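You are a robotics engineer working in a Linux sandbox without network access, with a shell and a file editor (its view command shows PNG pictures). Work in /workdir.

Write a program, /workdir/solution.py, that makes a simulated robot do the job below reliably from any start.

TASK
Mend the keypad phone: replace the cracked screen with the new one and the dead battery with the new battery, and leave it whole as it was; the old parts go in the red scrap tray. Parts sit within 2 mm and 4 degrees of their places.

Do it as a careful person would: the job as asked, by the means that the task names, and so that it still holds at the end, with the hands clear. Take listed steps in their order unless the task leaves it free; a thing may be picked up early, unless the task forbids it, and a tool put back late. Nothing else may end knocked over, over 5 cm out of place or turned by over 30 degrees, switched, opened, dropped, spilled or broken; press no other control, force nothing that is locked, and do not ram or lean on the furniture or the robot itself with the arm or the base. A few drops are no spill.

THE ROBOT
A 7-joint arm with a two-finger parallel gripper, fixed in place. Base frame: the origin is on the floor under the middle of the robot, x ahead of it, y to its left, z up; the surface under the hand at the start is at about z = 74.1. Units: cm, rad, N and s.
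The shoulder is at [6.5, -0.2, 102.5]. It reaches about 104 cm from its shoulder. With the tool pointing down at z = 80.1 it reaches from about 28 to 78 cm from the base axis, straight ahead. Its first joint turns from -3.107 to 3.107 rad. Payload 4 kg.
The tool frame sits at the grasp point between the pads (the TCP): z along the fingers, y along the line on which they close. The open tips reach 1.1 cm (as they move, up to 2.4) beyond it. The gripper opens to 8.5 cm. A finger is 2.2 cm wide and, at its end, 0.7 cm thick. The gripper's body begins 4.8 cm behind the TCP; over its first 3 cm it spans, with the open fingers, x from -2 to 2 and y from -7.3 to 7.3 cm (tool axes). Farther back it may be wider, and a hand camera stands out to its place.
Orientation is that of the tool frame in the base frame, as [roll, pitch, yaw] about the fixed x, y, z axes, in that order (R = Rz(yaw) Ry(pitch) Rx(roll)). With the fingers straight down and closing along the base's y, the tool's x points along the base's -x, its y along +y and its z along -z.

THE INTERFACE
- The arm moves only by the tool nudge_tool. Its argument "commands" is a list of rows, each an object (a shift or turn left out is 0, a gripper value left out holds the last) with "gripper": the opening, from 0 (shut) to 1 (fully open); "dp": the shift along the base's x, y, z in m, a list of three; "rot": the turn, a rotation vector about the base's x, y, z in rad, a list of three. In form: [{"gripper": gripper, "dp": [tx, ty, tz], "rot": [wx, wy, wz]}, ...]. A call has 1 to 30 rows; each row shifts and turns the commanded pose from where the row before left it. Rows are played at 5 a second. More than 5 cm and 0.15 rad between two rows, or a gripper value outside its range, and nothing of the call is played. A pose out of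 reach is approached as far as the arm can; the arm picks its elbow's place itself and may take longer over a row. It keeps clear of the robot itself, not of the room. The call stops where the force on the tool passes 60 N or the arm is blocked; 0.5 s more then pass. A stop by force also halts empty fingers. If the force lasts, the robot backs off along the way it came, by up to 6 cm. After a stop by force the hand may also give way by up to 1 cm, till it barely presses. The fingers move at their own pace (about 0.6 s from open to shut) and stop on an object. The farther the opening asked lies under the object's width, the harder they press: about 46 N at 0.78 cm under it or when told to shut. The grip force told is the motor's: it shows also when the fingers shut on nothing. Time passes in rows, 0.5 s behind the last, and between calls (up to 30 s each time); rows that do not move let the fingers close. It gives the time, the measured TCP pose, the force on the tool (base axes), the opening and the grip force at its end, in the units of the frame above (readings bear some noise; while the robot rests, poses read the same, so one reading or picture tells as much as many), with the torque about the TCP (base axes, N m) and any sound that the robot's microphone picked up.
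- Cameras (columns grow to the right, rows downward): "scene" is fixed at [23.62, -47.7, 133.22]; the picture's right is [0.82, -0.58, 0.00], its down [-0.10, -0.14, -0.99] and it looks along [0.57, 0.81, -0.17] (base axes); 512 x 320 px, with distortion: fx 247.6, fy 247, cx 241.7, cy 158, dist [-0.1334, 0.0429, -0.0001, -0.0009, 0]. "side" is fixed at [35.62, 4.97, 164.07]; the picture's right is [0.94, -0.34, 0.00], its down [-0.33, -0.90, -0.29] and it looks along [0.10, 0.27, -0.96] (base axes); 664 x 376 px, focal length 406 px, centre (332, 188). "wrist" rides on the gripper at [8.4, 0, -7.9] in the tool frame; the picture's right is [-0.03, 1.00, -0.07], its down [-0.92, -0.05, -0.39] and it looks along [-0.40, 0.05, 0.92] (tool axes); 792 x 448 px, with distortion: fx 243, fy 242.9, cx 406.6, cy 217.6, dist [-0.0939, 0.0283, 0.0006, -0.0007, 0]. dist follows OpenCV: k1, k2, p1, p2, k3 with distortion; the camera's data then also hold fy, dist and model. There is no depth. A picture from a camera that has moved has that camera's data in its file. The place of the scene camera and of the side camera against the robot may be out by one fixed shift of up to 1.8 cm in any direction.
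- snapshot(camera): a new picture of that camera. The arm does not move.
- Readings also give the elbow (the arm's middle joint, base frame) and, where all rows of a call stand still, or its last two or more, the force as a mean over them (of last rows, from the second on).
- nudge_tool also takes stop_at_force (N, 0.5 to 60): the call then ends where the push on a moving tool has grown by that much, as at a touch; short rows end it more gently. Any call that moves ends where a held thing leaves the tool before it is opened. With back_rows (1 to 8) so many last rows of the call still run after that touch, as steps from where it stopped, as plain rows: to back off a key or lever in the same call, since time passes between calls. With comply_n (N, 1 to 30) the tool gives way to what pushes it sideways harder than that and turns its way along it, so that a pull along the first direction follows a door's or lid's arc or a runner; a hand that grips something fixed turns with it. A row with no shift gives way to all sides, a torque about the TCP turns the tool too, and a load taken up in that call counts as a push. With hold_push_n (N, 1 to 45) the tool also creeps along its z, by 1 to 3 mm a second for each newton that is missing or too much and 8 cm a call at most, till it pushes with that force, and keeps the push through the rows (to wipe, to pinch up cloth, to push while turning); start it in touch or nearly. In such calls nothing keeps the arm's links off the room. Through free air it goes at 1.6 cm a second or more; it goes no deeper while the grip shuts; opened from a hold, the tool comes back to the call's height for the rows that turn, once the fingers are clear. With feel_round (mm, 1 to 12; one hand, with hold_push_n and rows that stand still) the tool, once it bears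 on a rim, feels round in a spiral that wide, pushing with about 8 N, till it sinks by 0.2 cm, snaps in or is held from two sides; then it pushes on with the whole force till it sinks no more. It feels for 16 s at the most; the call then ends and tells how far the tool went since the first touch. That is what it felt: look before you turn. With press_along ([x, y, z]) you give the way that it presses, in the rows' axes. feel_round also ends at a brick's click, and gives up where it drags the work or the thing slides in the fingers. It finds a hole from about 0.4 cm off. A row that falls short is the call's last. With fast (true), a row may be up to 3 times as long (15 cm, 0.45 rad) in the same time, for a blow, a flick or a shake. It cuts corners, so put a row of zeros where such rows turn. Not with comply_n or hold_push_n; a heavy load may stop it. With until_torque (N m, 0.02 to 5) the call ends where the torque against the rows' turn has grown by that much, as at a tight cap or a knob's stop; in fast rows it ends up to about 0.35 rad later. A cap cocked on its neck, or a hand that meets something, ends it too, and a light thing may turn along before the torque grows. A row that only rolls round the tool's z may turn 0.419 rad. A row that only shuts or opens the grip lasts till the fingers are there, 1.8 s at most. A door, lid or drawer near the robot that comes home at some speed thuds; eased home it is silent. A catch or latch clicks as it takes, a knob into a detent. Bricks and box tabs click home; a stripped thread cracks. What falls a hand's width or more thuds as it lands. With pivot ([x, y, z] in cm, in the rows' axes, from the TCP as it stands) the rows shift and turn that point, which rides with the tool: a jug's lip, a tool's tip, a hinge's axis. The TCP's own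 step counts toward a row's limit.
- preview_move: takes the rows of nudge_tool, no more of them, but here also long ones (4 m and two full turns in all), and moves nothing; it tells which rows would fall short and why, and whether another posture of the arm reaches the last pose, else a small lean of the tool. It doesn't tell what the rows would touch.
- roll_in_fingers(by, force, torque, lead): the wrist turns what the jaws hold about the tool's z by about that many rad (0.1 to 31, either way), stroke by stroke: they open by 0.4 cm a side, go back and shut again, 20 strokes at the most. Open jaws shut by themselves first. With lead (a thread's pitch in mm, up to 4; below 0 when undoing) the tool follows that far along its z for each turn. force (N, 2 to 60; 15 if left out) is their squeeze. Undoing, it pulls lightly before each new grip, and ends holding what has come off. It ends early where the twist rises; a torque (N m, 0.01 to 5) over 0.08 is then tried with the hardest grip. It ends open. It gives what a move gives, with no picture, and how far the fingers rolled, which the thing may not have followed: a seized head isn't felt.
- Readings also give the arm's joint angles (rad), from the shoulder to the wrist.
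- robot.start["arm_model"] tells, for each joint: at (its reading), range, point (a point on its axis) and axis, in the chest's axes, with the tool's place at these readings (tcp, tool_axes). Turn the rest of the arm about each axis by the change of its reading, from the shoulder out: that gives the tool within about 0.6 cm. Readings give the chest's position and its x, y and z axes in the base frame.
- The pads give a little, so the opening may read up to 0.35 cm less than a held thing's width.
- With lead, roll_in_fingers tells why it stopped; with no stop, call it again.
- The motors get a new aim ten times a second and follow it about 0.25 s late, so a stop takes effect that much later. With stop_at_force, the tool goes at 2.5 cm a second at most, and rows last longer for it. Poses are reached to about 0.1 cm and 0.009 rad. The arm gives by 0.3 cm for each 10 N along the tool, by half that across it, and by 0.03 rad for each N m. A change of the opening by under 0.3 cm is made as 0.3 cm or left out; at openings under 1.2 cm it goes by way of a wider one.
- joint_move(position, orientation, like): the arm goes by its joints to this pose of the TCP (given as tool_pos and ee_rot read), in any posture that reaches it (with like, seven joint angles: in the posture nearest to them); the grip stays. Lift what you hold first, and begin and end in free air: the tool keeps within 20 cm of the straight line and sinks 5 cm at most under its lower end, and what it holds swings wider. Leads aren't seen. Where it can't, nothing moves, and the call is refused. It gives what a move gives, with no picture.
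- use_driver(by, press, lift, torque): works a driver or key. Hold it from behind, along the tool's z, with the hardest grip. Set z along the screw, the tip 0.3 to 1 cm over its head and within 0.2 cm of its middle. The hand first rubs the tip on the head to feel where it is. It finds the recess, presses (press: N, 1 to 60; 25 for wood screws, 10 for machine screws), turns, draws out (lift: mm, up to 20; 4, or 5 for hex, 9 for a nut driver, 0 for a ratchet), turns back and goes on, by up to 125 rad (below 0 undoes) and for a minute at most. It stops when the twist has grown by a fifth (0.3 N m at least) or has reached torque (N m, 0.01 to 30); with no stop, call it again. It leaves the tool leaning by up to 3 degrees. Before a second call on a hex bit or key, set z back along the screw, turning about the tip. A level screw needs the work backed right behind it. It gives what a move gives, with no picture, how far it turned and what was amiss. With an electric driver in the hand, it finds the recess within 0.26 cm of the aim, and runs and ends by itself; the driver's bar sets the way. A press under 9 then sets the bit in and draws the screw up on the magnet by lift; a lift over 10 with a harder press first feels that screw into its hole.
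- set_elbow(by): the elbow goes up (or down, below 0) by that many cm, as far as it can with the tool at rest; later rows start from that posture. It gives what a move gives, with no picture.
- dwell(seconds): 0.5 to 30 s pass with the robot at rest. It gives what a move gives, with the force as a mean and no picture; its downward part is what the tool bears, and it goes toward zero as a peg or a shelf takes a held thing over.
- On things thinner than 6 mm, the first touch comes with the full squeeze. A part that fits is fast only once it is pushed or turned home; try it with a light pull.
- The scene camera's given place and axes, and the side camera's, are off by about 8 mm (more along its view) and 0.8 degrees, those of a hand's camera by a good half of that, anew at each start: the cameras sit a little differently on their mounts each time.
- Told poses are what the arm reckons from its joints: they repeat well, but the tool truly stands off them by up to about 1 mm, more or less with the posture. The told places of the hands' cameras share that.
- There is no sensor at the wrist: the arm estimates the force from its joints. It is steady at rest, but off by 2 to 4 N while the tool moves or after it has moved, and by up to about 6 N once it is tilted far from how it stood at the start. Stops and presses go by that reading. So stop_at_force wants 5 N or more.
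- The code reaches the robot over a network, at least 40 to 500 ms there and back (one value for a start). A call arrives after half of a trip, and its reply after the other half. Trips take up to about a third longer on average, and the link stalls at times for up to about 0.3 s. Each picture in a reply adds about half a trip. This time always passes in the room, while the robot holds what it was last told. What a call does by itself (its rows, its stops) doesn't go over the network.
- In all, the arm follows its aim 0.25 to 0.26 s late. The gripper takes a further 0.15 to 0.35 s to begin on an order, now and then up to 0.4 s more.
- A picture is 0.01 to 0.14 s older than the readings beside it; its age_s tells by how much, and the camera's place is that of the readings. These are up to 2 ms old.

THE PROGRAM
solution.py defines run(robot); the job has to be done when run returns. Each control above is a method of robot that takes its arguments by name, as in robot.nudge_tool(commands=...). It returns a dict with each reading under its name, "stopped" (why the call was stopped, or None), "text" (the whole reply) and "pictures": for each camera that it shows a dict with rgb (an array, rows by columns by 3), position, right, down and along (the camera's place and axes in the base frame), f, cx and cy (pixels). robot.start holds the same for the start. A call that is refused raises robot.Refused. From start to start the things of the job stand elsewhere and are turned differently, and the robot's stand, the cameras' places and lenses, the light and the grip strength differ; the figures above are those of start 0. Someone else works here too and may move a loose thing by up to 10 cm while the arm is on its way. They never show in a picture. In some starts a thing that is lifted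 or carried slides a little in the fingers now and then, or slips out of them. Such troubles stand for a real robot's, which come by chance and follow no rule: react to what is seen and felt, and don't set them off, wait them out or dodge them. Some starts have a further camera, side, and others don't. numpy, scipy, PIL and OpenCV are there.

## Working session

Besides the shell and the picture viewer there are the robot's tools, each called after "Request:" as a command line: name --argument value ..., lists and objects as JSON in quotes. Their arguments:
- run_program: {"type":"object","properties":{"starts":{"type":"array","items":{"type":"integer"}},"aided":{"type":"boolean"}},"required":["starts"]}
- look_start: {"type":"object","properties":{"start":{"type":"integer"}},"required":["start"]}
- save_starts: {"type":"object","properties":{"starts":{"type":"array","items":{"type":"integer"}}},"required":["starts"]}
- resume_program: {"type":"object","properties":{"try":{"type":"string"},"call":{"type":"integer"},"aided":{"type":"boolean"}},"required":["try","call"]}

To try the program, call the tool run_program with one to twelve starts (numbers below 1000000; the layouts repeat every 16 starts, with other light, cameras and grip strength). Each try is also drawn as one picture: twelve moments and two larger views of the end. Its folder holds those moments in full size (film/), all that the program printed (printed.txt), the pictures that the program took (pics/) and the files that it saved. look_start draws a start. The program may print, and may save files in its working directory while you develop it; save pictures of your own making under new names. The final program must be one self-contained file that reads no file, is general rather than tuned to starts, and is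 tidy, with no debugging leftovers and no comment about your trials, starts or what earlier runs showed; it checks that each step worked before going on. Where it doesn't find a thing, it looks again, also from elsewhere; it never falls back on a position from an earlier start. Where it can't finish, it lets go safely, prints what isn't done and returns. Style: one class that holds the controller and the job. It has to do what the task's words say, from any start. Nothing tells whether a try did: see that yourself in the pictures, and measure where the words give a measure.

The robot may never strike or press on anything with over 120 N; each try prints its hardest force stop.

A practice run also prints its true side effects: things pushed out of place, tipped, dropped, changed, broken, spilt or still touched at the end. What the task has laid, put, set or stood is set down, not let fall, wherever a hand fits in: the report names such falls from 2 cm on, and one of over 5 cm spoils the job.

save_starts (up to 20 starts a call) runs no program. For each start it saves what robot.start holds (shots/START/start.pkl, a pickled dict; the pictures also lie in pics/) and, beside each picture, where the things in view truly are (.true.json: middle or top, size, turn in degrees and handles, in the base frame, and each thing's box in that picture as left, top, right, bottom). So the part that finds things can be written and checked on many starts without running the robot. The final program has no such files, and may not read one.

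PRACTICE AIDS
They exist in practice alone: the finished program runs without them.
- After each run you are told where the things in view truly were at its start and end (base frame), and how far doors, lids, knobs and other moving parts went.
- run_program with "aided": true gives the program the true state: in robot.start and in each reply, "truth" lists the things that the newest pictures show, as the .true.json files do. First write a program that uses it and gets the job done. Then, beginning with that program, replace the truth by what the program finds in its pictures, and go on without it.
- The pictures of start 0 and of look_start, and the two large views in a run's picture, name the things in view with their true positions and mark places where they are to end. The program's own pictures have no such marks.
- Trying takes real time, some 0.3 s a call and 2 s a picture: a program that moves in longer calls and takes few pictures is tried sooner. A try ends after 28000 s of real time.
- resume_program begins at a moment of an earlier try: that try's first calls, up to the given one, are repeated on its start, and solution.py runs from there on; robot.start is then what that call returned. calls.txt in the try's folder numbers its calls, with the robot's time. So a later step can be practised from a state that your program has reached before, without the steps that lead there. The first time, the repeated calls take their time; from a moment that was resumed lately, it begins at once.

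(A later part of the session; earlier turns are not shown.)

View /workdir/runs/012_start35/film.png

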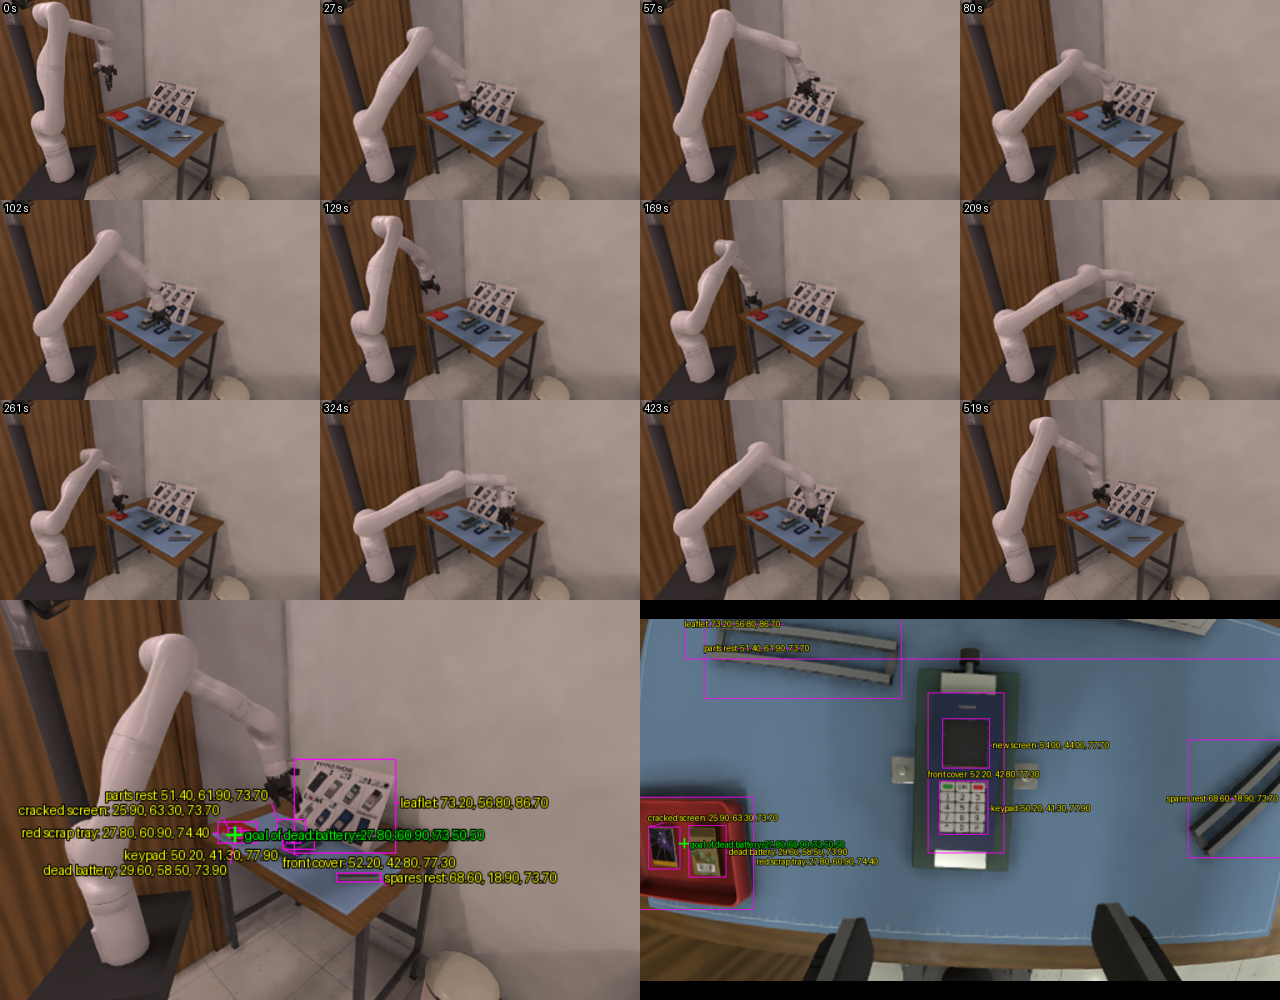

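```bash
cd /workdir && wc -l dev/main.py dev/wrap.py && sed -n 1,420p dev/main.py
```

```text
  891 dev/main.py
   79 dev/wrap.py
  970 total
"""Mends the keypad phone: a new screen and a new battery go in, the old ones go to the scrap tray.

Lengths are in cm, angles in rad, and poses are 4x4 matrices. A part's frame lies in the middle
of its underside, with x toward the phone's screen end and z up. Sizes are nominal: the program
measures the factor by which this phone differs from them.
"""
from itertools import product
from types import SimpleNamespace

import cv2
import numpy as np
from numpy.linalg import inv, norm
from scipy import ndimage
from scipy.spatial.transform import Rotation

UP = np.array([0.0, 0.0, 1.0])
OPEN = 8.5
UPPER_ARM, FOREARM, HAND = 42.1, 31.4, 30.95
ROUGH_TABLE_Z = 74.1

NAVY, WHITE, BLACK, GREY = (45, 60, 115), (215, 215, 215), (45, 45, 48), (140, 140, 145)
GREEN, RED, AMBER, ORANGE = (50, 160, 80), (210, 60, 65), (210, 145, 55), (205, 90, 40)
PCB, TAN, BROWN, MAT = (35, 110, 70), (150, 125, 85), (105, 85, 55), (100, 150, 180)

# How things look from above, as rectangles painted in turn: x, y, length, width, height, colour.
# A window has no colour; a blotch without sharp edges has no height.
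KEYS = [(0.835 * row, 1.24 * column, 0.7, 1.1, 0.87, WHITE) for row in range(-2, 3) for column in (-1, 0, 1)]
KEYS += [(1.66, 1.23, 0.37, 0.78, 0.87, GREEN), (1.66, -1.23, 0.37, 0.78, 0.87, RED)]
KEYPAD = [(0, 0, 4.68, 4.18, 0.45, GREY)] + KEYS
COVER = [(0, 0, 12.7, 5.57, 1.73, NAVY), (-2.7, 0, 4.28, 3.78, 1.73, None),
         (2.43, 0, 3.73, 3.54, 1.73, None), (5.29, 0, 0.23, 1.4, 1.73, GREY)]
PHONE = [patch[:5] + (patch[5] or BLACK,) for patch in COVER]
PHONE += [(x - 2.7, y, length, width, z + 1, colour) for x, y, length, width, z, colour in KEYS]
SCREEN = [(0, 0, 4.58, 3.98, 0.45, WHITE), (0.23, 0, 3.83, 3.69, 0.45, BLACK), (-1.9, 0, 0.485, 3.7, 0.45, AMBER)]
BOARD = [(0, 0, 11.95, 4.78, 0.16, PCB), (2.19, 0, 2.21, 2.82, 0.16, WHITE), (-2.7, 0, 4.4, 4.0, None, WHITE)]
BOARD += [(4.35, side * 2.11, 0.6, 0.16, 0.3, WHITE) for side in (-1, 1)]
BOARD += [(4.65, side * 1.85, 0.16, 0.6, 0.3, WHITE) for side in (-1, 1)]
NEW_BATTERY = [(0, 0, 5.37, 3.58, 0.8, WHITE), (2.13, 0, 0.88, 3.32, 0.8, GREEN),
               (1.08, 0, 0.75, 2.5, None, GREY), (-1.72, 0.04, 0.65, 2.0, 0.8, GREY)]
DEAD_BATTERY = [(0, 0, 5.37, 3.58, 0.8, TAN), (2.13, 0, 0.88, 3.32, 0.8, BROWN), (-1.75, 0, 0.88, 2.4, 0.8, WHITE)]
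EARPIECE = [(0, 0, 0.9, 1.8, 0.45, BLACK), (0, 0, 0.45, 1.3, 0.45, GREY)]
MICROPHONE = [(0, 0, 0.6, 1.2, 0.45, ORANGE), (0, 0, 0.22, 0.22, 0.45, BLACK)]

# Per part: its look, its seat in the phone, where the fingertips take it (x, z), and the height
# in the phone at which it can pass in and out sideways.
PARTS = {
    "cover": (COVER, (0, 0, 0), (0, 0.45), 2.3),
    "cracked screen": (SCREEN, (2.26, 0, 1.0), (0, 0.08), 1.65),
    "new screen": (SCREEN, (2.26, 0, 1.0), (0, 0.08), 1.65),
    "board": (BOARD, (0, 0, 0.84), (2.1, -0.35), 1.75),
    "dead battery": (DEAD_BATTERY, (-0.78, 0, 0), (0, 0.2), 1.2),
    "new battery": (NEW_BATTERY, (-0.78, 0, 0), (0, 0.2), 1.2),
    "keypad": (KEYPAD, (-2.7, 0, 1.0), (0, 0.1), 1.7),
    "earpiece": (EARPIECE, (5.33, 0, 1.0), (0, 0.23), 1.7),
    "microphone": (MICROPHONE, (-5.52, 0, 1.0), (-0.85, 0.23), 2.1),
}
BOARD_ON_COVER = (5.75, 0, 1.73)


class PhoneMender:
    """The controller and the job."""

    def __init__(self, robot):
        self.robot = robot
        self.sounds = ""
        self.read(robot.start)
        self.aim = self.tool.copy()
        self.shoulder = np.add(robot.start["chest position"], (6, 0, 0))
        self.gains = np.ones(3, np.float32)
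        self.camera_fix = np.eye(4)
        self.mount = inv(self.tool) @ self.make_view(robot.start["pictures"]["wrist"]).pose
        self.scale = 1.0
        self.mat_z = ROUGH_TABLE_Z
        self.mat_tint = self.phone = self.tray = self.map = self.held = None
        self.close_views = []
        self.parts = {name: SimpleNamespace(name=name, model=self.make_model(look), seat=np.array(seat),
                                            grip=grip, lane=lane, pose=None)
                      for name, (look, seat, grip, lane) in PARTS.items()}

    # ------------------------------------------------------------------ the job

    def mend(self):
        parts = self.parts
        steps = [
            ("find the phone", self.find_phone),
            ("take the cover off", self.park_cover),
            ("scrap the cracked screen", lambda: self.scrap(parts["cracked screen"])),
            ("lift the board out", self.park_board),
            ("scrap the dead battery", lambda: self.scrap(parts["dead battery"])),
            ("fit the new battery", lambda: self.install(parts["new battery"])),
            ("refit the board", lambda: self.install(parts["board"])),
            ("check the microphone", lambda: self.install(parts["microphone"])),
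            ("check the earpiece", lambda: self.install(parts["earpiece"])),
            ("check the keypad", lambda: self.install(parts["keypad"])),
            ("fit the new screen", lambda: self.install(parts["new screen"])),
            ("close the cover", self.close_cover),
        ]
        try:
            while steps:
                steps[0][1]()
                steps.pop(0)
            print("The phone is mended and the old parts are in the scrap tray.")
        except (RuntimeError, self.robot.Refused) as trouble:
            print(f"Stopped: {trouble}. Not done: {', '.join(name for name, _ in steps)}.")
        self.withdraw()

    def park_cover(self):
        spot = self.free_spot(-7, 12.5, 4)
        self.transfer(self.parts["cover"], lambda: spot,
                      lambda pose: self.misfit(self.parts["cover"], pose, spot).max() < 1.0)

    def park_board(self):
        """Lays the board, with the small parts that ride on it, on the cover.

        It is too thin to be pinched off the mat, so one end is left overhanging for the fingers.
        """
        board, cover = self.parts["board"], self.parts["cover"]
        spot = self.locate(cover) @ self.pose(np.multiply(BOARD_ON_COVER, self.scale))
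        self.transfer(board, lambda: spot, lambda pose: self.misfit(board, pose, spot).max() < 1.2)

    def scrap(self, part):
        self.transfer(part, self.tray_spot, self.in_tray)

    def install(self, part):
        seat = self.seat(part)
        self.transfer(part, lambda: seat, lambda pose: (self.misfit(part, pose, seat) < (0.15, 0.15, 0.2)).all())

    def close_cover(self):
        cover = self.parts["cover"]
        seat = self.seat(cover)
        for _ in range(5):
            self.sounds = ""
            self.locate(cover)
            if self.bring(cover, seat) and ("snap" in self.sounds or self.press_cover()):
                if (self.misfit(cover, self.locate(cover), seat) < 0.25).all():
                    return
        raise RuntimeError("the cover doesn't snap shut")

    def press_cover(self):
        """Presses the cover home with the fingertips, harder and harder until it snaps."""
        self.touch_cover()
        while "snap" not in self.sounds and self.lag() < 1.6:
            if not self.move(self.raised(self.aim, -0.2)):
                break
        self.move(self.raised(self.tool, 2), step=0.5)
        return "snap" in self.sounds

    def transfer(self, part, find_goal, arrived):
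        """Brings a part to its goal from wherever it is seen, until it is seen to be there."""
        for _ in range(7):
            if arrived(self.locate(part)):
                return
            self.bring(part, find_goal())
        if not arrived(self.locate(part)):
            raise RuntimeError(f"the {part.name} doesn't get to its place")

    def withdraw(self):
        if self.held is not None:
            self.touch_down(7)
            self.release()
        self.move(self.viewpoint(self.tool[:3, 3], 18))

    # ------------------------------------------------------------------ handling a part

    def bring(self, part, goal):
        """One try at moving a part; one that can't go there in one grasp is first laid on the mat."""
        grasp = self.plan_grasp(part, goal)
        direct = grasp is not None
        if not direct:
            length = part.model.size[0] * self.scale
            goal = self.free_spot(-length / 2, length / 2, 4)
            self.locate(part)
            grasp = self.plan_grasp(part, goal)
            if grasp is None:
                raise RuntimeError(f"the fingers can't get at the {part.name}")
        if not (self.pick(part, grasp) and self.carry(part, goal)):
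            self.let_go(part)
            return False
        if self.over_holder(goal[:3, 3]):
            self.insert(part, goal)
        else:
            self.set_down(part, goal)
        part.pose = self.tool @ self.held
        self.release()
        return direct

    def plan_grasp(self, part, goal):
        """The best pose of the tool in the part's frame that serves here and at the goal, or None."""
        width = part.model.size[1] * self.scale
        best, lowest_cost = None, 50
        for lean, shift in product((0, 0.1, 0.2, 0.3, 0.4, 0.5, -0.1, -0.2, -0.35), (0, 0.5, -0.5, 1, -1, 1.5, -1.5)):
            tips = (part.grip[0] * self.scale + shift + np.clip(2 * lean, -0.4, 0.4), 0,
                    part.grip[1] + 1.1 * abs(np.sin(lean)))
            grasp = self.hand(tips, 0, lean) @ self.pose(-UP * self.tip_length(width))
            tool = part.pose @ grasp
            fingertips = self.apply(tool, self.fingertips(width))
            tool = self.raised(tool, max(0, self.mat_z + 0.03 - fingertips[..., 2].min()))
            grasp = inv(part.pose) @ tool
            cost = 10 * abs(lean) + 2 * abs(shift) + 3 * self.overhang(tool)
            if not self.over_holder(part.pose[:3, 3]):
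                cost += 60 * self.obstructed(fingertips).mean()
            if cost < lowest_cost and self.reachable(tool) and self.reachable(goal @ grasp):
                best, lowest_cost = grasp, cost
        return best

    def fingertips(self, width):
        """Points that the ends of the fingers sweep as they close on that width, in the tool's frame."""
        end = self.grid(1.21, 0.41, 0.2) + (0, width / 2 + 0.7, self.tip_length(width) - 0.05)
        return np.concatenate([end, end * (1, -1, 1)])

    def obstructed(self, points):
        """Which points lie low over something that isn't bare mat."""
        ground = points * (1, 1, 0) + UP * self.mat_z
        return (points[..., 2] < self.mat_z + 0.9) & ~self.bare_mat(self.close_views, ground)

    def pick(self, part, grasp):
        width = part.model.size[1] * self.scale
        tool = part.pose @ grasp
        self.close_views = []
        self.travel(tool @ self.pose(-2 * UP), width + 0.8)
        score, pose = self.fit(part.model, [self.snapshot()], part.pose, (0.5, 0.5, 0, 0, 0, 0.1))
        if score < 0.35 or self.misfit(part, pose, part.pose).max() > 0.35:
            return False
        self.settle(tool @ self.pose(-1.5 * UP))
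        if not self.move(tool, step=0.3, stop_at_force=14) or self.lag() > 0.25:
            return False
        self.set_opening(width - 0.8)
        self.held = inv(self.tool) @ part.pose
        self.held[:3, :3] = inv(grasp)[:3, :3]
        self.held[1, 3] = 0
        return self.holds(part)

    def holds(self, part):
        return -0.5 < self.gap - part.model.size[1] * self.scale < 0.3

    def carry(self, part, goal):
        """Carries the held part low to above the goal; it enters and leaves its seat sideways."""
        seat, start = self.seat(part), part.pose
        from_seat, to_seat = (self.misfit(part, end, seat).max() < 0.6 for end in (start, goal))
        height, stops = self.mat_z + 4.5, [start, goal]
        if from_seat or to_seat:
            height = max(height, self.phone[2, 3] + part.lane * self.scale)
        if from_seat != to_seat:
            side = np.sign((inv(seat) @ (start if to_seat else goal))[1, 3])
            stops.insert(1, seat @ self.pose((0, 8 * side, 0)))
        free_way = [stop[:3, 3] for stop in stops[int(from_seat):len(stops) - int(to_seat)]]
        if free_way and self.over_holder(np.linspace(free_way[0], free_way[-1]), 1.5).any():
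            height = self.phone[2, 3] + 2.6 * self.scale
        height = max(height, start[2, 3] + 0.6)
        for stop in stops:
            above = self.raised(stop, height - stop[2, 3])
            moved = self.move(above @ inv(self.held), step=0.4 if stop is start else 2.0)
            if not (moved and self.holds(part)):
                return False
        self.measure_held(part)
        return self.holds(part)

    def measure_held(self, part):
        """Looks how the part lies in the fingers now, since it may have slid."""
        view, expected = self.snapshot(), self.tool @ self.held
        fits = []
        for along, up, pitch in product((0, -0.6, 0.6), (0, -0.4), (0, -0.2, 0.2)):
            seed = expected @ self.pose((along, 0, up), (0, pitch, 0))
            score, pose = self.fit(part.model, [view], seed, (0.3, 0.03, 0.1, 0, 0.05, 0))
            fits.append((score - 0.1 * self.misfit(part, pose, expected).max(), pose))
        score, pose = max(fits, key=lambda fit: fit[0])
        if score > 0.55 and (self.misfit(part, pose, expected) > (0.12, 0.2, 0.25)).any():
            self.held = inv(self.tool) @ pose

    def insert(self, part, seat):
        """Lowers the part into its seat; where it stays high, it tries the places round about."""
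        for x, y in ((0, 0), (0.14, 0), (-0.14, 0), (0, 0.12), (0, -0.12), (0.28, 0), (-0.28, 0), (0, 0)):
            tool = seat @ self.pose((x, y, 0)) @ inv(self.held)
            self.settle(self.raised(tool, 0.6))
            self.move(self.raised(tool, -0.17), step=0.12)
            if self.lag() < 0.17 + 0.15 or not self.holds(part):
                break
            self.move(self.raised(tool, 0.6), step=0.3)
        else:
            self.move(tool, step=0.12)
        if part.name == "cover":
            while "snap" not in self.sounds and self.aim[2, 3] > tool[2, 3] - 0.8:
                if not self.move(self.raised(self.aim, -0.2)):
                    break

    def set_down(self, part, spot):
        tool = spot @ inv(self.held)
        self.move(self.raised(tool, 0.5), step=1.0, stop_at_force=14)
        if part.name == "board":
            self.settle(self.raised(tool, 0.3))
            self.move(self.raised(tool, -0.08), step=0.1)
        else:
            self.touch_down(2)

    def let_go(self, part):
        """Ends a failed try: what is still in the fingers is set down where it is."""
        if self.held is not None:
            if self.gap > part.model.size[1] * self.scale - 0.5:
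                self.touch_down(7)
            part.pose = self.tool @ self.held
            self.release()
        self.move(self.raised(self.tool, 2), step=1.0)

    def release(self):
        self.move(self.raised(self.aim, max(0, self.lag() - 0.05)), step=0.2)
        self.set_opening(self.gap + 0.8)
        self.held = None
        self.move(self.raised(self.aim, 2), step=0.7)

    # ------------------------------------------------------------------ finding things

    def find_phone(self):
        """Finds the phone and calibrates the wrist camera, the heights and the sizes on it."""
        mat = self.find_mat()
        self.face(self.azimuth(mat))
        model, top = self.make_model(PHONE), UP * 5.2
        for swing in (0, 0.3, -0.3, 0.6, -0.6):
            target = self.shoulder + self.apply(self.pose(turn=UP * swing), mat - self.shoulder)
            view = self.look(target, 28, lean=0.4)
            for likeness, pose in self.candidates(model, view, target + top, 25, 1):
                if likeness > 0.55 and self.calibrate(model, view, pose):
                    for part in self.parts.values():
                        part.pose = None if part.name.startswith("new") else self.seat(part)
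                    return
        raise RuntimeError("the phone is not to be seen")

    def find_mat(self):
        """The middle of the blue work mat, from the pictures at the start."""
        points = self.grid(100, 100, 1.0) + (*self.shoulder[:2], self.mat_z)
        radius = norm((points - self.shoulder)[..., :2], axis=-1)
        votes = np.zeros(radius.shape)
        for picture in self.robot.start["pictures"].values():
            view = self.make_view(picture)
            brightness = view.rgb.min(-1)
            white = np.median(self.tint(view.rgb[brightness >= np.percentile(brightness, 85)]), axis=0)
            blueness = (self.tint(self.colours(view, points)) - white).min(-1)
            votes = np.maximum(votes, np.clip(blueness - 0.1, 0, 0.08) * self.in_picture(view, points))
        votes = ndimage.gaussian_filter(votes * (radius > 30) * (radius < 95), 18)
        return points.reshape(-1, 3)[np.where((radius > 45) & (radius < 70), votes, -1).argmax()]

    def calibrate(self, model, overview, pose):
        """Fits the phone's pose, its size and the camera's seat on the hand to views from all round."""
        top, yaw = pose[:3, 3] + UP * 1.73, self.heading(pose)
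        views = [overview]
        for x, y, turn, lean in ((0, 0, 1.3, 0.5), (-1, 6, 0, 0.25), (1, 0, 0, 0), (-1, -6, 0, 0.25), (0, 0, -1.3, -0.1)):
            views.append(self.look(top + pose[:3, :3] @ (x, y, 0), 9, lean, yaw + turn))
        matches = []
        for view in views:
            heights = np.linspace(-0.2, 0.2, 9) * (view.pose[2, 3] - top[2])
            seeds = [seed for height in heights for _, seed in
                     self.candidates(model, view, top + UP * height, 4, 1, yaw + np.linspace(-0.14, 0.14, 5))]
            score, seen = max((self.fit(model, [view], seed, reaches=(0.3, 0.2, 0.12)) for seed in seeds),
                              key=lambda fit: fit[0], default=(0, None))
            if score > 0.5:
                matches.append(self.match(model, view, seen, 0.12))
        if len(matches) < 5:
            return False
        spread = np.array((3, 3, 3, 0, 0, 0.3, 1, 1, 1, 0.03, 0.03, 0.03, 0.1))
        pose = self.solve(matches, self.solve(matches, pose, spread, 100), spread, 3)
        score, self.phone = self.fit(model, views, pose, spread, (0.15, 0.12, 0.12))
        if score < 0.62:
            self.camera_fix, self.scale = np.eye(4), 1.0
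            return False
        self.phone[2, 3] = self.touch_cover() - 1.73 * self.scale
        self.move(self.raised(self.tool, 2))
        spread[2] = 0
        self.phone = self.fit(model, views, self.solve(matches, self.phone, spread, 3), spread, (0.15, 0.12))[1]
        self.mat_z = self.phone[2, 3] - 3.2 - 0.22 * self.scale
        self.balance_colours(overview)
        return True

    def touch_cover(self):
        """Sets the fingertips on the cover, beside the screen; gives the height at which they rest."""
        opening = 3.7 * self.scale
        tips = self.apply(self.phone, np.multiply((0.9, 0, 1.73), self.scale))
        tool = self.hand(tips + UP * (self.tip_length(opening) + 0.6), self.heading(self.phone))
        self.travel(tool, opening)
        self.settle(tool)
        if not self.touch_down(2):
            raise RuntimeError("the fingers don't feel the cover")
        return self.tool[2, 3] - self.tip_length(self.gap)

    def balance_colours(self, view):
        """Takes the keys for white, and notes the mat's tint."""
        keys = self.apply(self.phone, (self.grid(1.4, 1.6, 0.1) + (-3.1, 0, 1.87)) * self.scale)
        white = self.colours(view, keys).mean((0, 1))
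        self.gains = white.mean() / white
        around = self.apply(self.phone, self.grid(12, 20, 0.5)) * (1, 1, 0) + UP * self.mat_z
        self.mat_tint = np.median(self.tint(self.colours(view, around) * self.gains)[self.visible(view, around)], axis=0)

    def locate(self, part):
        """Measures where the part lies: near where it was, or else anywhere on the table."""
        if part.pose is None or not self.inspect(part, part.pose):
            for height in (26, 17):
                if any(self.inspect(part, guess) for guess in self.search(part, self.survey(height))):
                    break
            else:
                raise RuntimeError(f"the {part.name} is not to be found")
        return part.pose

    def search(self, part, views):
        """The likeliest places of the part in these views, best first."""
        found = []
        for view, level in product(views, (self.mat_z + 0.4, self.phone[2, 3] + 1)):
            centre = np.append(view.pose[:2, 3], level + part.model.size[2])
            for likeness, seed in self.candidates(part.model, view, centre, 24, 2):
                score, pose = self.judge(part, [view], seed)
                found.append((score + likeness, seed))
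        places = []
        for score, pose in sorted(found, key=lambda entry: -entry[0]):
            if score > 0.9 and all(norm(pose[:2, 3] - other[:2, 3]) > 4 for other in places):
                places.append(pose)
        return places[:3]

    def inspect(self, part, guess):
        """Measures the part from three close views round the guess; tells whether it is there."""
        for _ in range(2):
            views = self.look_closely(guess[:3, 3])
            score, pose = self.judge(part, views, guess)
            if score < 0.85:
```

```bash
cd /workdir && sed -n 420,891p dev/main.py
```

```text
            if score < 0.85:
                levels = {round(max(guess[2, 3], self.mat_z)), round(self.mat_z + 0.4)}
                for view, level in product(views, levels):
                    centre = np.append(guess[:2, 3], level + part.model.size[2])
                    for _, seed in self.candidates(part.model, view, centre, 12, 2):
                        other_score, other = self.judge(part, views, seed)
                        if other_score > score + 0.02:
                            score, pose = other_score, other
            if score < 0.62:
                return False
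            near, guess = norm(pose[:2, 3] - guess[:2, 3]) < 3, pose
            if near:
                break
            self.close_views = []
        if pose[2, 2] > np.cos(0.05) and not self.over_holder(pose[:3, 3]):
            level = self.pose(pose[:3, 3], UP * self.heading(pose))
            pose = self.fit(part.model, views, level, (1, 1, 0.5, 0, 0, 0.3), (0.15, 0.12))[1]
        part.pose = pose
        return True

    def look_closely(self, point):
        """Three views of the place; the last ones serve as long as the hand has touched nothing."""
        if self.over_holder(point):
            centre, span = self.phone[:3, 3] + UP, 5
        else:
            centre, span = np.append(point[:2], self.mat_z + 1), 6.5
        if not self.close_views or norm(centre - self.close_views[0].subject) > 2:
            frame = self.pose(centre, UP * self.azimuth(centre))
            self.close_views = [self.look(self.apply(frame, offset), 7, 0.25, self.azimuth(centre))
                                for offset in ((-1.5, span, 0), (-1.5, -span, 0), (1, 0, 0))]
            self.close_views[0].subject = centre
        return self.close_views

    def survey(self, height=26):
        """Looks over the whole mat and maps where it is bare."""
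        frame = self.raised(self.phone, self.mat_z - self.phone[2, 3])
        views = [self.look(self.apply(frame, (-1, y, 0)), height, 0.4) for y in (26, 9, -9, -26)]
        points = self.apply(frame, self.grid(40, 55, 0.5))
        bare = ndimage.binary_opening(self.bare_mat(views, points), iterations=2) & ~self.over_holder(points)
        cover = self.parts["cover"]
        bare &= (abs(self.apply(inv(cover.pose), points))[..., :2] > cover.model.size[:2] * self.scale / 2).any(-1)
        spanned = ndimage.distance_transform_edt(ndimage.distance_transform_edt(~bare) < 20) >= 20
        self.map = SimpleNamespace(frame=frame, points=points, room=0.5 * ndimage.distance_transform_edt(bare),
                                   beyond=0.5 * ndimage.distance_transform_edt(~spanned))
        return views

    def mapped(self, layer, points):
        cells = np.round(2 * self.apply(inv(self.map.frame), points)[..., 1::-1] + (np.array(layer.shape) - 1) / 2)
        return layer[tuple(np.moveaxis(np.clip(cells, 0, np.array(layer.shape) - 1).astype(int), -1, 0))]

    def overhang(self, tool):
        """How far the wrist camera stands out over the open mat, where the leaflet may be."""
        camera = (tool @ self.mount)[:3, 3]
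        return self.mapped(self.map.beyond, camera + 1.5 * self.phone[:3, 0])

    def free_spot(self, back, front, half_width):
        """A bare place on the mat near the phone, with that much room along and across it."""
        self.survey()
        outline = self.grid((front - back) / 2, half_width, 1.0).reshape(-1, 3) + ((front + back) / 2, 0, 0)
        places = self.map.points[::2, ::2][self.map.room[::2, ::2] > half_width]
        options = []
        for turn in np.linspace(-1.6, 1.6, 17):
            yaw = self.heading(self.phone) + turn
            room = self.mapped(self.map.room, places[:, None] + self.apply(self.pose(turn=UP * yaw), outline)).min(1)
            costs = norm(places - self.phone[:3, 3], axis=1) + 6 * abs(turn) - 12 * np.minimum(room, 2.5)
            options += [(cost, yaw, place) for cost, place in zip(costs[room > 0], places[room > 0])]
        for _, yaw, place in sorted(options, key=lambda option: option[0]):
            spot = self.pose(place, UP * yaw)
            tools = [self.hand(self.apply(spot, (x, 0, 4)), yaw) for x in (0, max(0, front - 4))]
            if all(self.reachable(tool) and self.overhang(tool) < 1 for tool in tools):
                return spot
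        raise RuntimeError("there is no free place on the mat")

    def find_tray(self):
        """Measures the scrap tray's rim from straight above it."""
        for _ in range(4):
            close = self.tray is not None
            views = [self.look(self.tray.pose[:3, 3] - 2 * self.phone[:3, 0], 22, 0.4)] if close else self.survey()
            points = self.raised(self.map.frame, 2.5)
            points = self.apply(points, self.grid(30, 50, 0.2))
            redness = np.max([-self.tint(self.colours(view, points))[..., 0] * self.visible(view, points)
                              for view in views], axis=0)
            red = ndimage.binary_opening(redness > max(0.45, 0.68 * np.sort(redness, axis=None)[-800]))
            labels, count = ndimage.label(red)
            previous, self.tray = self.tray, None
            if count:
                rim = points[labels == 1 + np.bincount(labels.ravel())[1:].argmax()]
                middle, size, angle = cv2.minAreaRect(rim[:, :2].astype(np.float32))
                if min(size) > 5:
                    yaw = np.radians(angle + 90 * (size[1] > size[0]))
                    self.tray = SimpleNamespace(pose=self.pose((*middle, self.mat_z + 0.4), UP * yaw),
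                                                size=np.sort(size)[::-1], red=rim)
                    if close and norm(previous.pose[:2, 3] - middle) < 2.5:
                        return
        raise RuntimeError("the scrap tray is not to be found")

    def tray_spot(self):
        """A place in the emptier half of the tray, square to its walls."""
        self.find_tray()
        tray = self.tray
        halves = [self.apply(tray.pose, (side * 0.2 * tray.size[0], 0, 0)) for side in (-1, 1)]
        place = max(halves, key=lambda half: (norm((tray.red - half)[:, :2], axis=1) < 2.5).sum())
        turn = (self.heading(tray.pose) - self.azimuth(place) + np.pi / 4) % (np.pi / 2) - np.pi / 4
        return self.pose(place, UP * (self.azimuth(place) + turn))

    def in_tray(self, pose):
        if self.over_holder(pose[:3, 3]):
            return False
        self.find_tray()
        return (abs((inv(self.tray.pose) @ pose)[:3, 3]) < np.append(self.tray.size / 2 - 1.5, 1.6)).all()

    def bare_mat(self, views, points):
        """Which points on the table show the mat's colour in one of the views."""
        bare = np.zeros(points.shape[:-1], bool)
        along = self.mat_tint / norm(self.mat_tint)
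        for view in views:
            tint = self.tint(self.colours(view, points))
            bare |= ((tint @ along > 0.65 * norm(self.mat_tint)) & (abs(tint @ (along[1], -along[0])) < 0.15)
                     & self.visible(view, points))
        return bare

    # ------------------------------------------------------------------ fitting a look to pictures

    def make_model(self, look):
        """A look's template, its colour samples and its edges with the colour step across each."""
        colours = np.array([patch[5] or MAT for patch in look] + [MAT], float)
        known = np.array([None not in patch for patch in look] + [False])
        edges = []
        for (number, (x, y, length, width, z, _)), (nx, ny) in product(enumerate(look), ((1, 0), (-1, 0), (0, 1), (0, -1))):
            side = width if nx else length
            count = 0 if z is None else max(2, round(side / 0.35))
            for along in (np.arange(count) - (count - 1) / 2) * 0.88 * side / max(count, 1):
                edges.append((x + nx * length / 2 + ny * along, y + ny * width / 2 + nx * along, z, nx, ny, 0, number))
        points, normals, owner = np.split(np.array(edges), (3, 6), axis=1)
        deep, inside, outside = (self.paint(look, points + offset * normals) for offset in (-0.2, -0.02, 0.02))
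        rim = ~(known[inside] & known[outside])
        keep = (inside == owner[:, 0]) & (outside < inside) & ~(rim & (deep != inside))
        steps = colours[outside] - colours[inside]
        size = np.array(look[0][2:5])
        canvas = self.grid(*((size[:2] * 3 + 3) // 1 / 6 + 0.01), 1 / 18)
        face = self.grid(*(size[:2] / 2 - 0.1), 0.15).reshape(-1, 3)
        face = face[known[self.paint(look, face)]]
        face[:, 2] = [look[number][4] for number in self.paint(look, face)]
        return SimpleNamespace(
            size=size, points=points[keep], normals=normals[keep], rim=rim[keep],
            steps=(steps / (norm(steps, axis=1, keepdims=True) + 1e-9))[keep], wall=np.where(known[inside], 1, -1)[keep],
            template=cv2.GaussianBlur(self.tones(colours[self.paint(look, canvas)]), (0, 0), 2.5)[::3, ::3],
            face=face, face_tones=self.tones(colours[self.paint(look, face)]))

    @staticmethod
    def paint(look, points):
        """The number of the uppermost rectangle at each point, -1 beside them all."""
        numbers = np.full(points.shape[:-1], -1)
        for number, (x, y, length, width, _, _) in enumerate(look):
            numbers[(abs(points[..., 0] - x) < length / 2) & (abs(points[..., 1] - y) < width / 2)] = number
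        return numbers

    def candidates(self, model, view, centre, radius, count, yaws=np.radians(np.arange(0, 360, 10))):
        """The best matches (likeness, pose) of the template in the level plane round the centre."""
        cell = self.scale / 6
        half = radius + norm(model.size) * self.scale / 2 + 1
        points = centre + self.grid(half, half, cell)
        seen = self.visible(view, points)
        if not seen.any():
            return []
        plan = self.tones(self.colours(view, points, 0.5 * cell * view.focal[0] / norm(view.pose[:3, 3] - centre)))
        plan[~seen] = np.median(plan[seen], axis=0)
        # Grain keeps blank areas from matching.
        plan += np.random.default_rng(0).normal(0, 5, plan.shape)
        found = []
        for yaw in yaws:
            turn = cv2.getRotationMatrix2D((len(plan) // 2,) * 2, np.degrees(yaw), 1)
            turned = cv2.warpAffine(plan, turn, plan.shape[:2], flags=cv2.INTER_NEAREST)
            scores = cv2.matchTemplate(turned, model.template, cv2.TM_CCOEFF_NORMED)
            for row, column in np.argwhere((scores == cv2.dilate(scores, np.ones((13, 13)))) & (scores > 0.3)):
                shift = cell * np.array((column - scores.shape[1] // 2, row - scores.shape[0] // 2, 0))
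                if norm(shift) < radius:
                    found.append((scores[row, column], yaw, shift))
        best = []
        for likeness, yaw, shift in sorted(found, key=lambda entry: -entry[0]):
            pose = self.pose(centre, UP * yaw) @ self.pose(shift - UP * model.size[2] * self.scale)
            if all(norm(pose[:3, 3] - other[:3, 3]) > 1.5 or pose[:3, 0] @ other[:3, 0] < 0.8 for _, other in best):
                best.append((likeness, pose))
            if len(best) == count:
                break
        return best

    def judge(self, part, views, seed):
        """Fits the part from the seed; the score (0 to 1) counts both its edges and its colours."""
        score, pose = self.fit(part.model, views, seed, reaches=(0.5, 0.4, 0.3, 0.2, 0.12, 0.12))
        points, likeness = self.apply(pose, part.model.face * self.scale), 0
        for view in views:
            seen = self.visible(view, points)
            if seen.mean() > 0.6:
                shown, expected = self.tones(self.colours(view, points[None, seen]))[0], part.model.face_tones[seen]
                shown, expected = (tones - tones.mean(0) * (1, 0, 0) for tones in (shown, expected))
                likeness = max(likeness, (shown * expected).sum() / (norm(shown) * norm(expected) + 1e-9))
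        return score * min(1, likeness / 0.7), pose

    def fit(self, model, views, pose, spread=(1, 1, 0.5, 0.15, 0.15, 0.3), reaches=(0.4, 0.3, 0.2, 0.12, 0.12)):
        """Moves the model until its edges lie on those in the views; gives their agreement and the pose."""
        for reach in reaches:
            matches = [match for match in (self.match(model, view, pose, reach) for view in views) if match]
            if not matches:
                return 0.0, pose
            pose = self.solve(matches, pose, spread, 10 * reach)
        return np.concatenate([match.agreement for match in matches]).mean(), pose

    def match(self, model, view, pose, reach):
        """Finds, for each edge point in sight, the picture's edge within reach across it."""
        points, normals = self.apply(pose, model.points * self.scale), model.normals @ pose[:3, :3].T
        rays = view.pose[:3, 3] - points
        wall_in_sight = (rays * normals).sum(1) / norm(rays, axis=1) * model.wall * model.size[2] > 0.04
        use = np.flatnonzero(self.visible(view, points) & ~(model.rim & wall_in_sight))
        if len(use) < 0.2 * len(points):
            return None
        points, normals = points[use], normals[use]
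        pixels = self.project(view, points)
        along = self.project(view, points + 0.1 * np.cross(pose[:3, 2], normals)) - pixels
        outward = self.project(view, points + 0.1 * normals) - pixels
        across = along[:, ::-1] * (1, -1) / norm(along, axis=1, keepdims=True)
        across *= np.sign((across * outward).sum(1, keepdims=True))
        pixels_per_cm = 10 * np.median(norm(outward, axis=1))
        span = np.clip(reach * pixels_per_cm, 2, 40)
        offsets = 0.5 * np.arange(-int(2 * span) - 2, int(2 * span) + 3)
        lines = pixels[:, None] + offsets[:, None] * across[:, None]
        profiles = np.mean([self.sample(view.rgb, lines + k * along[:, None]) for k in (-1, -0.5, 0, 0.5, 1)], axis=0)
        slopes = cv2.GaussianBlur(np.gradient(profiles, 0.5, axis=1), (7, 1), 1.2)
        response = np.where(model.rim[use, None], norm(slopes, axis=2), (slopes * model.steps[use, None]).sum(2))
        left, middle, right = response[:, :-2], response[:, 1:-1], response[:, 2:]
        peaks = np.where((middle > left) & (middle >= right) & (middle > 0), middle, 0)
        best = np.arange(len(use)), (peaks * np.exp(-(offsets[1:-1] / span) ** 2)).argmax(1)
        fraction = (right - left)[best] / np.maximum((2 * middle - left - right)[best], 1e-6)
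        found = offsets[1:-1][best[1]] + 0.25 * np.clip(fraction, -1, 1)
        weight = peaks[best] ** 2 / (peaks[best] ** 2 + 9)
        return SimpleNamespace(view=view, use=use, points=model.points[use], across=across, weight=weight,
                               pixels=pixels + found[:, None] * across,
                               agreement=weight * np.exp(-0.5 * found ** 2 / (1 + (0.04 * pixels_per_cm) ** 2)))

    def solve(self, matches, pose, spread, outlier_pixels):
        """Robust least squares on matched edges.

        The spread tells how far each unknown may go: the part's shift and turn, and after those
        the camera's shift and turn and the scale. What has no spread stays as it is.
        """
        spread = np.pad(np.array(spread, float), (0, 13 - len(spread)))
        free = np.flatnonzero(spread)
        weight = np.concatenate([match.weight for match in matches])

        def changed(x):
            return pose @ self.pose(x[:3], x[3:6]), self.camera_fix @ self.pose(x[6:9], x[9:12]), self.scale * (1 + x[12])

        def errors(x):
            moved, fix, scale = changed(x)
            return np.concatenate([((self.project(match.view, self.apply(moved, match.points * scale), fix)
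                                     - match.pixels) * match.across).sum(1) for match in matches])

        x = np.zeros(13)
        for _ in range(4):
            error = errors(x)
            slopes = np.stack([(errors(x + 1e-4 * np.eye(13)[k]) - error) / 1e-4 for k in free])
            weighted = slopes * weight / (1 + (error / outlier_pixels) ** 2)
            x[free] -= np.linalg.solve(weighted @ slopes.T + np.diag(spread[free] ** -2),
                                       weighted @ error + x[free] / spread[free] ** 2)
        moved, self.camera_fix, self.scale = changed(x)
        return moved

    # ------------------------------------------------------------------ pictures

    def look(self, target, height, lean, yaw=None):
        self.travel(self.viewpoint(target, height, lean, yaw), OPEN)
        return self.snapshot()

    def viewpoint(self, target, height, lean=0.3, yaw=None):
        """A tool pose that aims the camera at the target, with the fingertips that high over the mat."""
        yaw = self.azimuth(target) if yaw is None else yaw
        for change in (0, 0.12, -0.12, 0.25, -0.25, 0.4, -0.4, 0):
            tool = self.hand((0, 0, self.mat_z + height + 1.3), yaw, lean + change)
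            camera = tool @ self.mount
            aimed = camera[:3, 3] + camera[:3, 2] * (target[2] - camera[2, 3]) / camera[2, 2]
            tool[:2, 3] = (target - aimed)[:2]
            if self.reachable(tool):
                break
        return tool

    def snapshot(self):
        self.move(self.aim)
        return self.make_view(self.robot.snapshot(camera="wrist")["pictures"]["wrist"])

    def make_view(self, picture):
        axes = Rotation.from_matrix(np.column_stack([picture["right"], picture["down"], picture["along"]]))
        return SimpleNamespace(
            rgb=picture["rgb"].astype(np.float32) * self.gains, pose=self.pose(picture["position"], axes.as_rotvec()),
            focal=np.array([picture["f"], picture.get("fy", picture["f"])]), centre=(picture["cx"], picture["cy"]),
            distortion=picture.get("dist", [0] * 5), tool=self.tool, gap=self.gap)

    def project(self, view, points, fix=None):
        local = self.apply(inv(view.pose @ (self.camera_fix if fix is None else fix)), points)
        x, y = np.moveaxis(local[..., :2] / np.maximum(local[..., 2:], 0.01), -1, 0)
        k1, k2, p1, p2, k3 = view.distortion
        r2 = np.minimum(x * x + y * y, 3.0)
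        radial = 1 + r2 * (k1 + r2 * (k2 + r2 * k3))
        return np.stack([x * radial + 2 * p1 * x * y + p2 * (r2 + 2 * x * x),
                         y * radial + 2 * p2 * x * y + p1 * (r2 + 2 * y * y)], -1) * view.focal + view.centre

    def in_picture(self, view, points):
        rays, pixels = points - view.pose[:3, 3], self.project(view, points)
        inside = (pixels > 4) & (pixels < np.array(view.rgb.shape[1::-1]) - 5)
        return inside.all(-1) & (rays @ view.pose[:3, 2] > 0.55 * norm(rays, axis=-1))

    def visible(self, view, points):
        """Which points are in the wrist camera's picture and not behind the gripper."""
        seen = self.in_picture(view, points)
        eye, local = (inv(view.tool) @ view.pose @ self.camera_fix)[:3, 3], self.apply(inv(view.tool), points)
        tip, half = self.tip_length(view.gap), view.gap / 2
        for x in (-1.2, -0.4, 0.4, 1.2):
            share = (eye[0] - x) / np.maximum(eye[0] - local[..., 0], 0.01)
            y, z = abs(eye[1] + share * (local[..., 1] - eye[1])), eye[2] + share * (local[..., 2] - eye[2])
            inner = np.interp(z, (-4.4, -4.2, tip - 3.4), (-1, half - 1.6, half - 0.1))
            outer = half + np.interp(z, (tip - 6, tip - 4, tip - 2.5, tip), (7, 3.4, 1.7, 1.0))
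            seen &= ~((share < 1) & (z < tip + 0.2) & (y > inner) & (y < outer))
        return seen

    def colours(self, view, points, blur=0.8):
        return self.sample(cv2.GaussianBlur(view.rgb, (0, 0), blur), self.project(view, points))

    @staticmethod
    def sample(image, pixels):
        return cv2.remap(image, pixels.astype(np.float32), None, cv2.INTER_LINEAR, borderMode=cv2.BORDER_REPLICATE)

    @staticmethod
    def tones(rgb):
        """Brightness, red against blue, and green against both."""
        return (rgb @ np.array([[0.33, 1.2, -0.8], [0.33, 0, 1.6], [0.33, -1.2, -0.8]])).astype(np.float32)

    @staticmethod
    def tint(rgb):
        """Green and blue against red; shade leaves it as it is."""
        return np.log((rgb[..., 1:] + 8) / (rgb[..., :1] + 8))

    # ------------------------------------------------------------------ the arm

    def read(self, reply):
        self.tool = self.pose(reply["tool_pos"], Rotation.from_euler("xyz", reply["ee_rot"]).as_rotvec())
        self.gap = reply["finger_gap"]
        self.sounds += str(reply.get("heard") or "")
        return reply

    def face(self, azimuth):
        """Brings the hand high over the mat's near edge, with its camera on the far side."""
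        place = self.apply(self.pose(self.shoulder, UP * azimuth), (40, 0, 10))
        tool = self.pose(turn=UP * (azimuth - self.azimuth(self.tool[:3, 3]))) @ self.tool
        tool[:3, 3] = place
        self.move(tool, OPEN)
        self.aim = self.hand(place, azimuth, 0.4)
        self.read(self.robot.joint_move(position=place.tolist(), like=[float(azimuth), 0, 0, 1.7, 0, 1.0, 0],
                                        orientation=Rotation.from_matrix(self.aim[:3, :3]).as_euler("xyz").tolist()))

    def move(self, goal, opening=None, step=4.0, **options):
        """Goes straight to the pose; tells whether the whole way was played."""
        shift, turn = self.difference(self.aim, goal)
        count = int(max(norm(shift) / step, norm(turn) / 0.13)) + 1
        rows = [{"dp": (shift / count / 100).tolist(), "rot": (turn / count).tolist()} for _ in range(count)]
        if opening is not None:
            rows[0]["gripper"] = float(np.clip(opening / OPEN, 0, 1))
        for first in range(0, count, 30):
            reply = self.read(self.robot.nudge_tool(commands=rows[first:first + 30], **options))
            if reply["stopped"] or "out of reach" in reply["text"]:
                self.aim = self.tool.copy()
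                return False
        self.aim = goal.copy()
        return True

    def travel(self, goal, opening):
        """Takes the empty hand up, across over the phone's top, and down to the pose."""
        clear = self.mat_z + 7 + self.tip_length(min(opening, self.gap))
        if self.aim[2, 3] < clear - 0.3:
            self.move(self.raised(self.aim, clear - self.aim[2, 3]))
        self.move(self.raised(goal, max(0, clear - goal[2, 3])), opening)
        if goal[2, 3] < clear:
            self.move(goal, step=1.5)

    def settle(self, goal):
        """Goes to the pose and corrects what the joints' friction leaves over."""
        for _ in range(6):
            self.move(goal, step=0.5)
            shift, turn = self.difference(goal, self.tool)
            if (norm(shift[:2]) < 0.025 and abs(shift[2]) < 0.05 and norm(turn) < 0.005) or norm(shift) > 0.4:
                return
            self.aim = self.pose(turn=0.5 * turn) @ goal
            self.aim[:3, 3] = goal[:3, 3] + 0.6 * shift

    def touch_down(self, depth):
        """Sinks in small steps until something bears the hand; tells whether it did."""
        for _ in range(int(depth / 0.15)):
            before = self.tool[2, 3]
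            if not self.move(self.raised(self.aim, -0.15)) or (self.lag() > 0.18 and before - self.tool[2, 3] < 0.05):
                return True
        return False

    def set_opening(self, opening):
        self.read(self.robot.nudge_tool(commands=[{"gripper": float(np.clip(opening / OPEN, 0, 1))}, {}, {}]))

    def lag(self):
        """How far the tool is held up above its aim; it presses with about 30 N for each cm."""
        return self.tool[2, 3] - self.aim[2, 3]

    def reachable(self, tool):
        """Whether the arm gets there and a little higher, without straightening elbow or wrist."""
        wrist = tool[:3, 3] - HAND * tool[:3, 2] - self.shoulder
        distance = norm(wrist)
        if distance < 28 or norm(wrist + 3 * UP) > 72.3:
            return False
        forearm = np.arcsin(wrist[2] / distance) - np.arccos(
            (distance ** 2 + FOREARM ** 2 - UPPER_ARM ** 2) / (2 * distance * FOREARM))
        return forearm - np.arctan2(tool[2, 2], tool[:2, 2] @ wrist[:2] / norm(wrist[:2])) > 0.3

    @staticmethod
    def tip_length(opening):
        """How far the fingertips reach beyond the grasp point at that opening."""
        return np.sqrt(5.71 ** 2 - (opening / 2 - 0.49) ** 2) - 3.22

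    # ------------------------------------------------------------------ geometry

    def hand(self, place, yaw, lean=0.0):
        """The tool pointing down with its camera toward the yaw; a lean swings the fingers that way."""
        return self.pose(place, UP * yaw) @ self.pose(turn=(0, -lean, 0)) @ self.pose(turn=(np.pi, 0, 0))

    def seat(self, part):
        return self.phone @ self.pose(part.seat * self.scale)

    def over_holder(self, points, margin=0.0):
        return (abs(self.apply(inv(self.phone), points)[..., :2]) < np.add((9.5, 4.7), margin)).all(-1)

    def misfit(self, part, pose, goal):
        """How far the part's corners lie from where they belong, along each of the goal's axes."""
        corners = np.array(list(product((-0.5, 0.5), (-0.5, 0.5), (0,)))) * part.model.size * self.scale
        return abs(self.apply(inv(goal) @ pose, corners) - corners).max(0)

    def azimuth(self, point):
        return np.arctan2(point[1] - self.shoulder[1], point[0] - self.shoulder[0])

    def raised(self, pose, height):
        return self.pose(UP * height) @ pose

    @staticmethod
    def heading(pose):
        return np.arctan2(pose[1, 0], pose[0, 0])

    @staticmethod
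    def pose(place=(0, 0, 0), turn=(0, 0, 0)):
        matrix = np.eye(4)
        matrix[:3, :3] = cv2.Rodrigues(np.array(turn, float))[0]
        matrix[:3, 3] = place
        return matrix

    @staticmethod
    def apply(pose, points):
        return np.asarray(points) @ pose[:3, :3].T + pose[:3, 3]

    @staticmethod
    def difference(start, end):
        return end[:3, 3] - start[:3, 3], Rotation.from_matrix(end[:3, :3] @ start[:3, :3].T).as_rotvec()

    @staticmethod
    def grid(half_x, half_y, cell):
        x, y = np.meshgrid(*(cell * np.arange(-int(half / cell), int(half / cell) + 1) for half in (half_x, half_y)))
        return np.stack([x, y, np.zeros_like(x)], -1)


def run(robot):
    PhoneMender(robot).mend()
```

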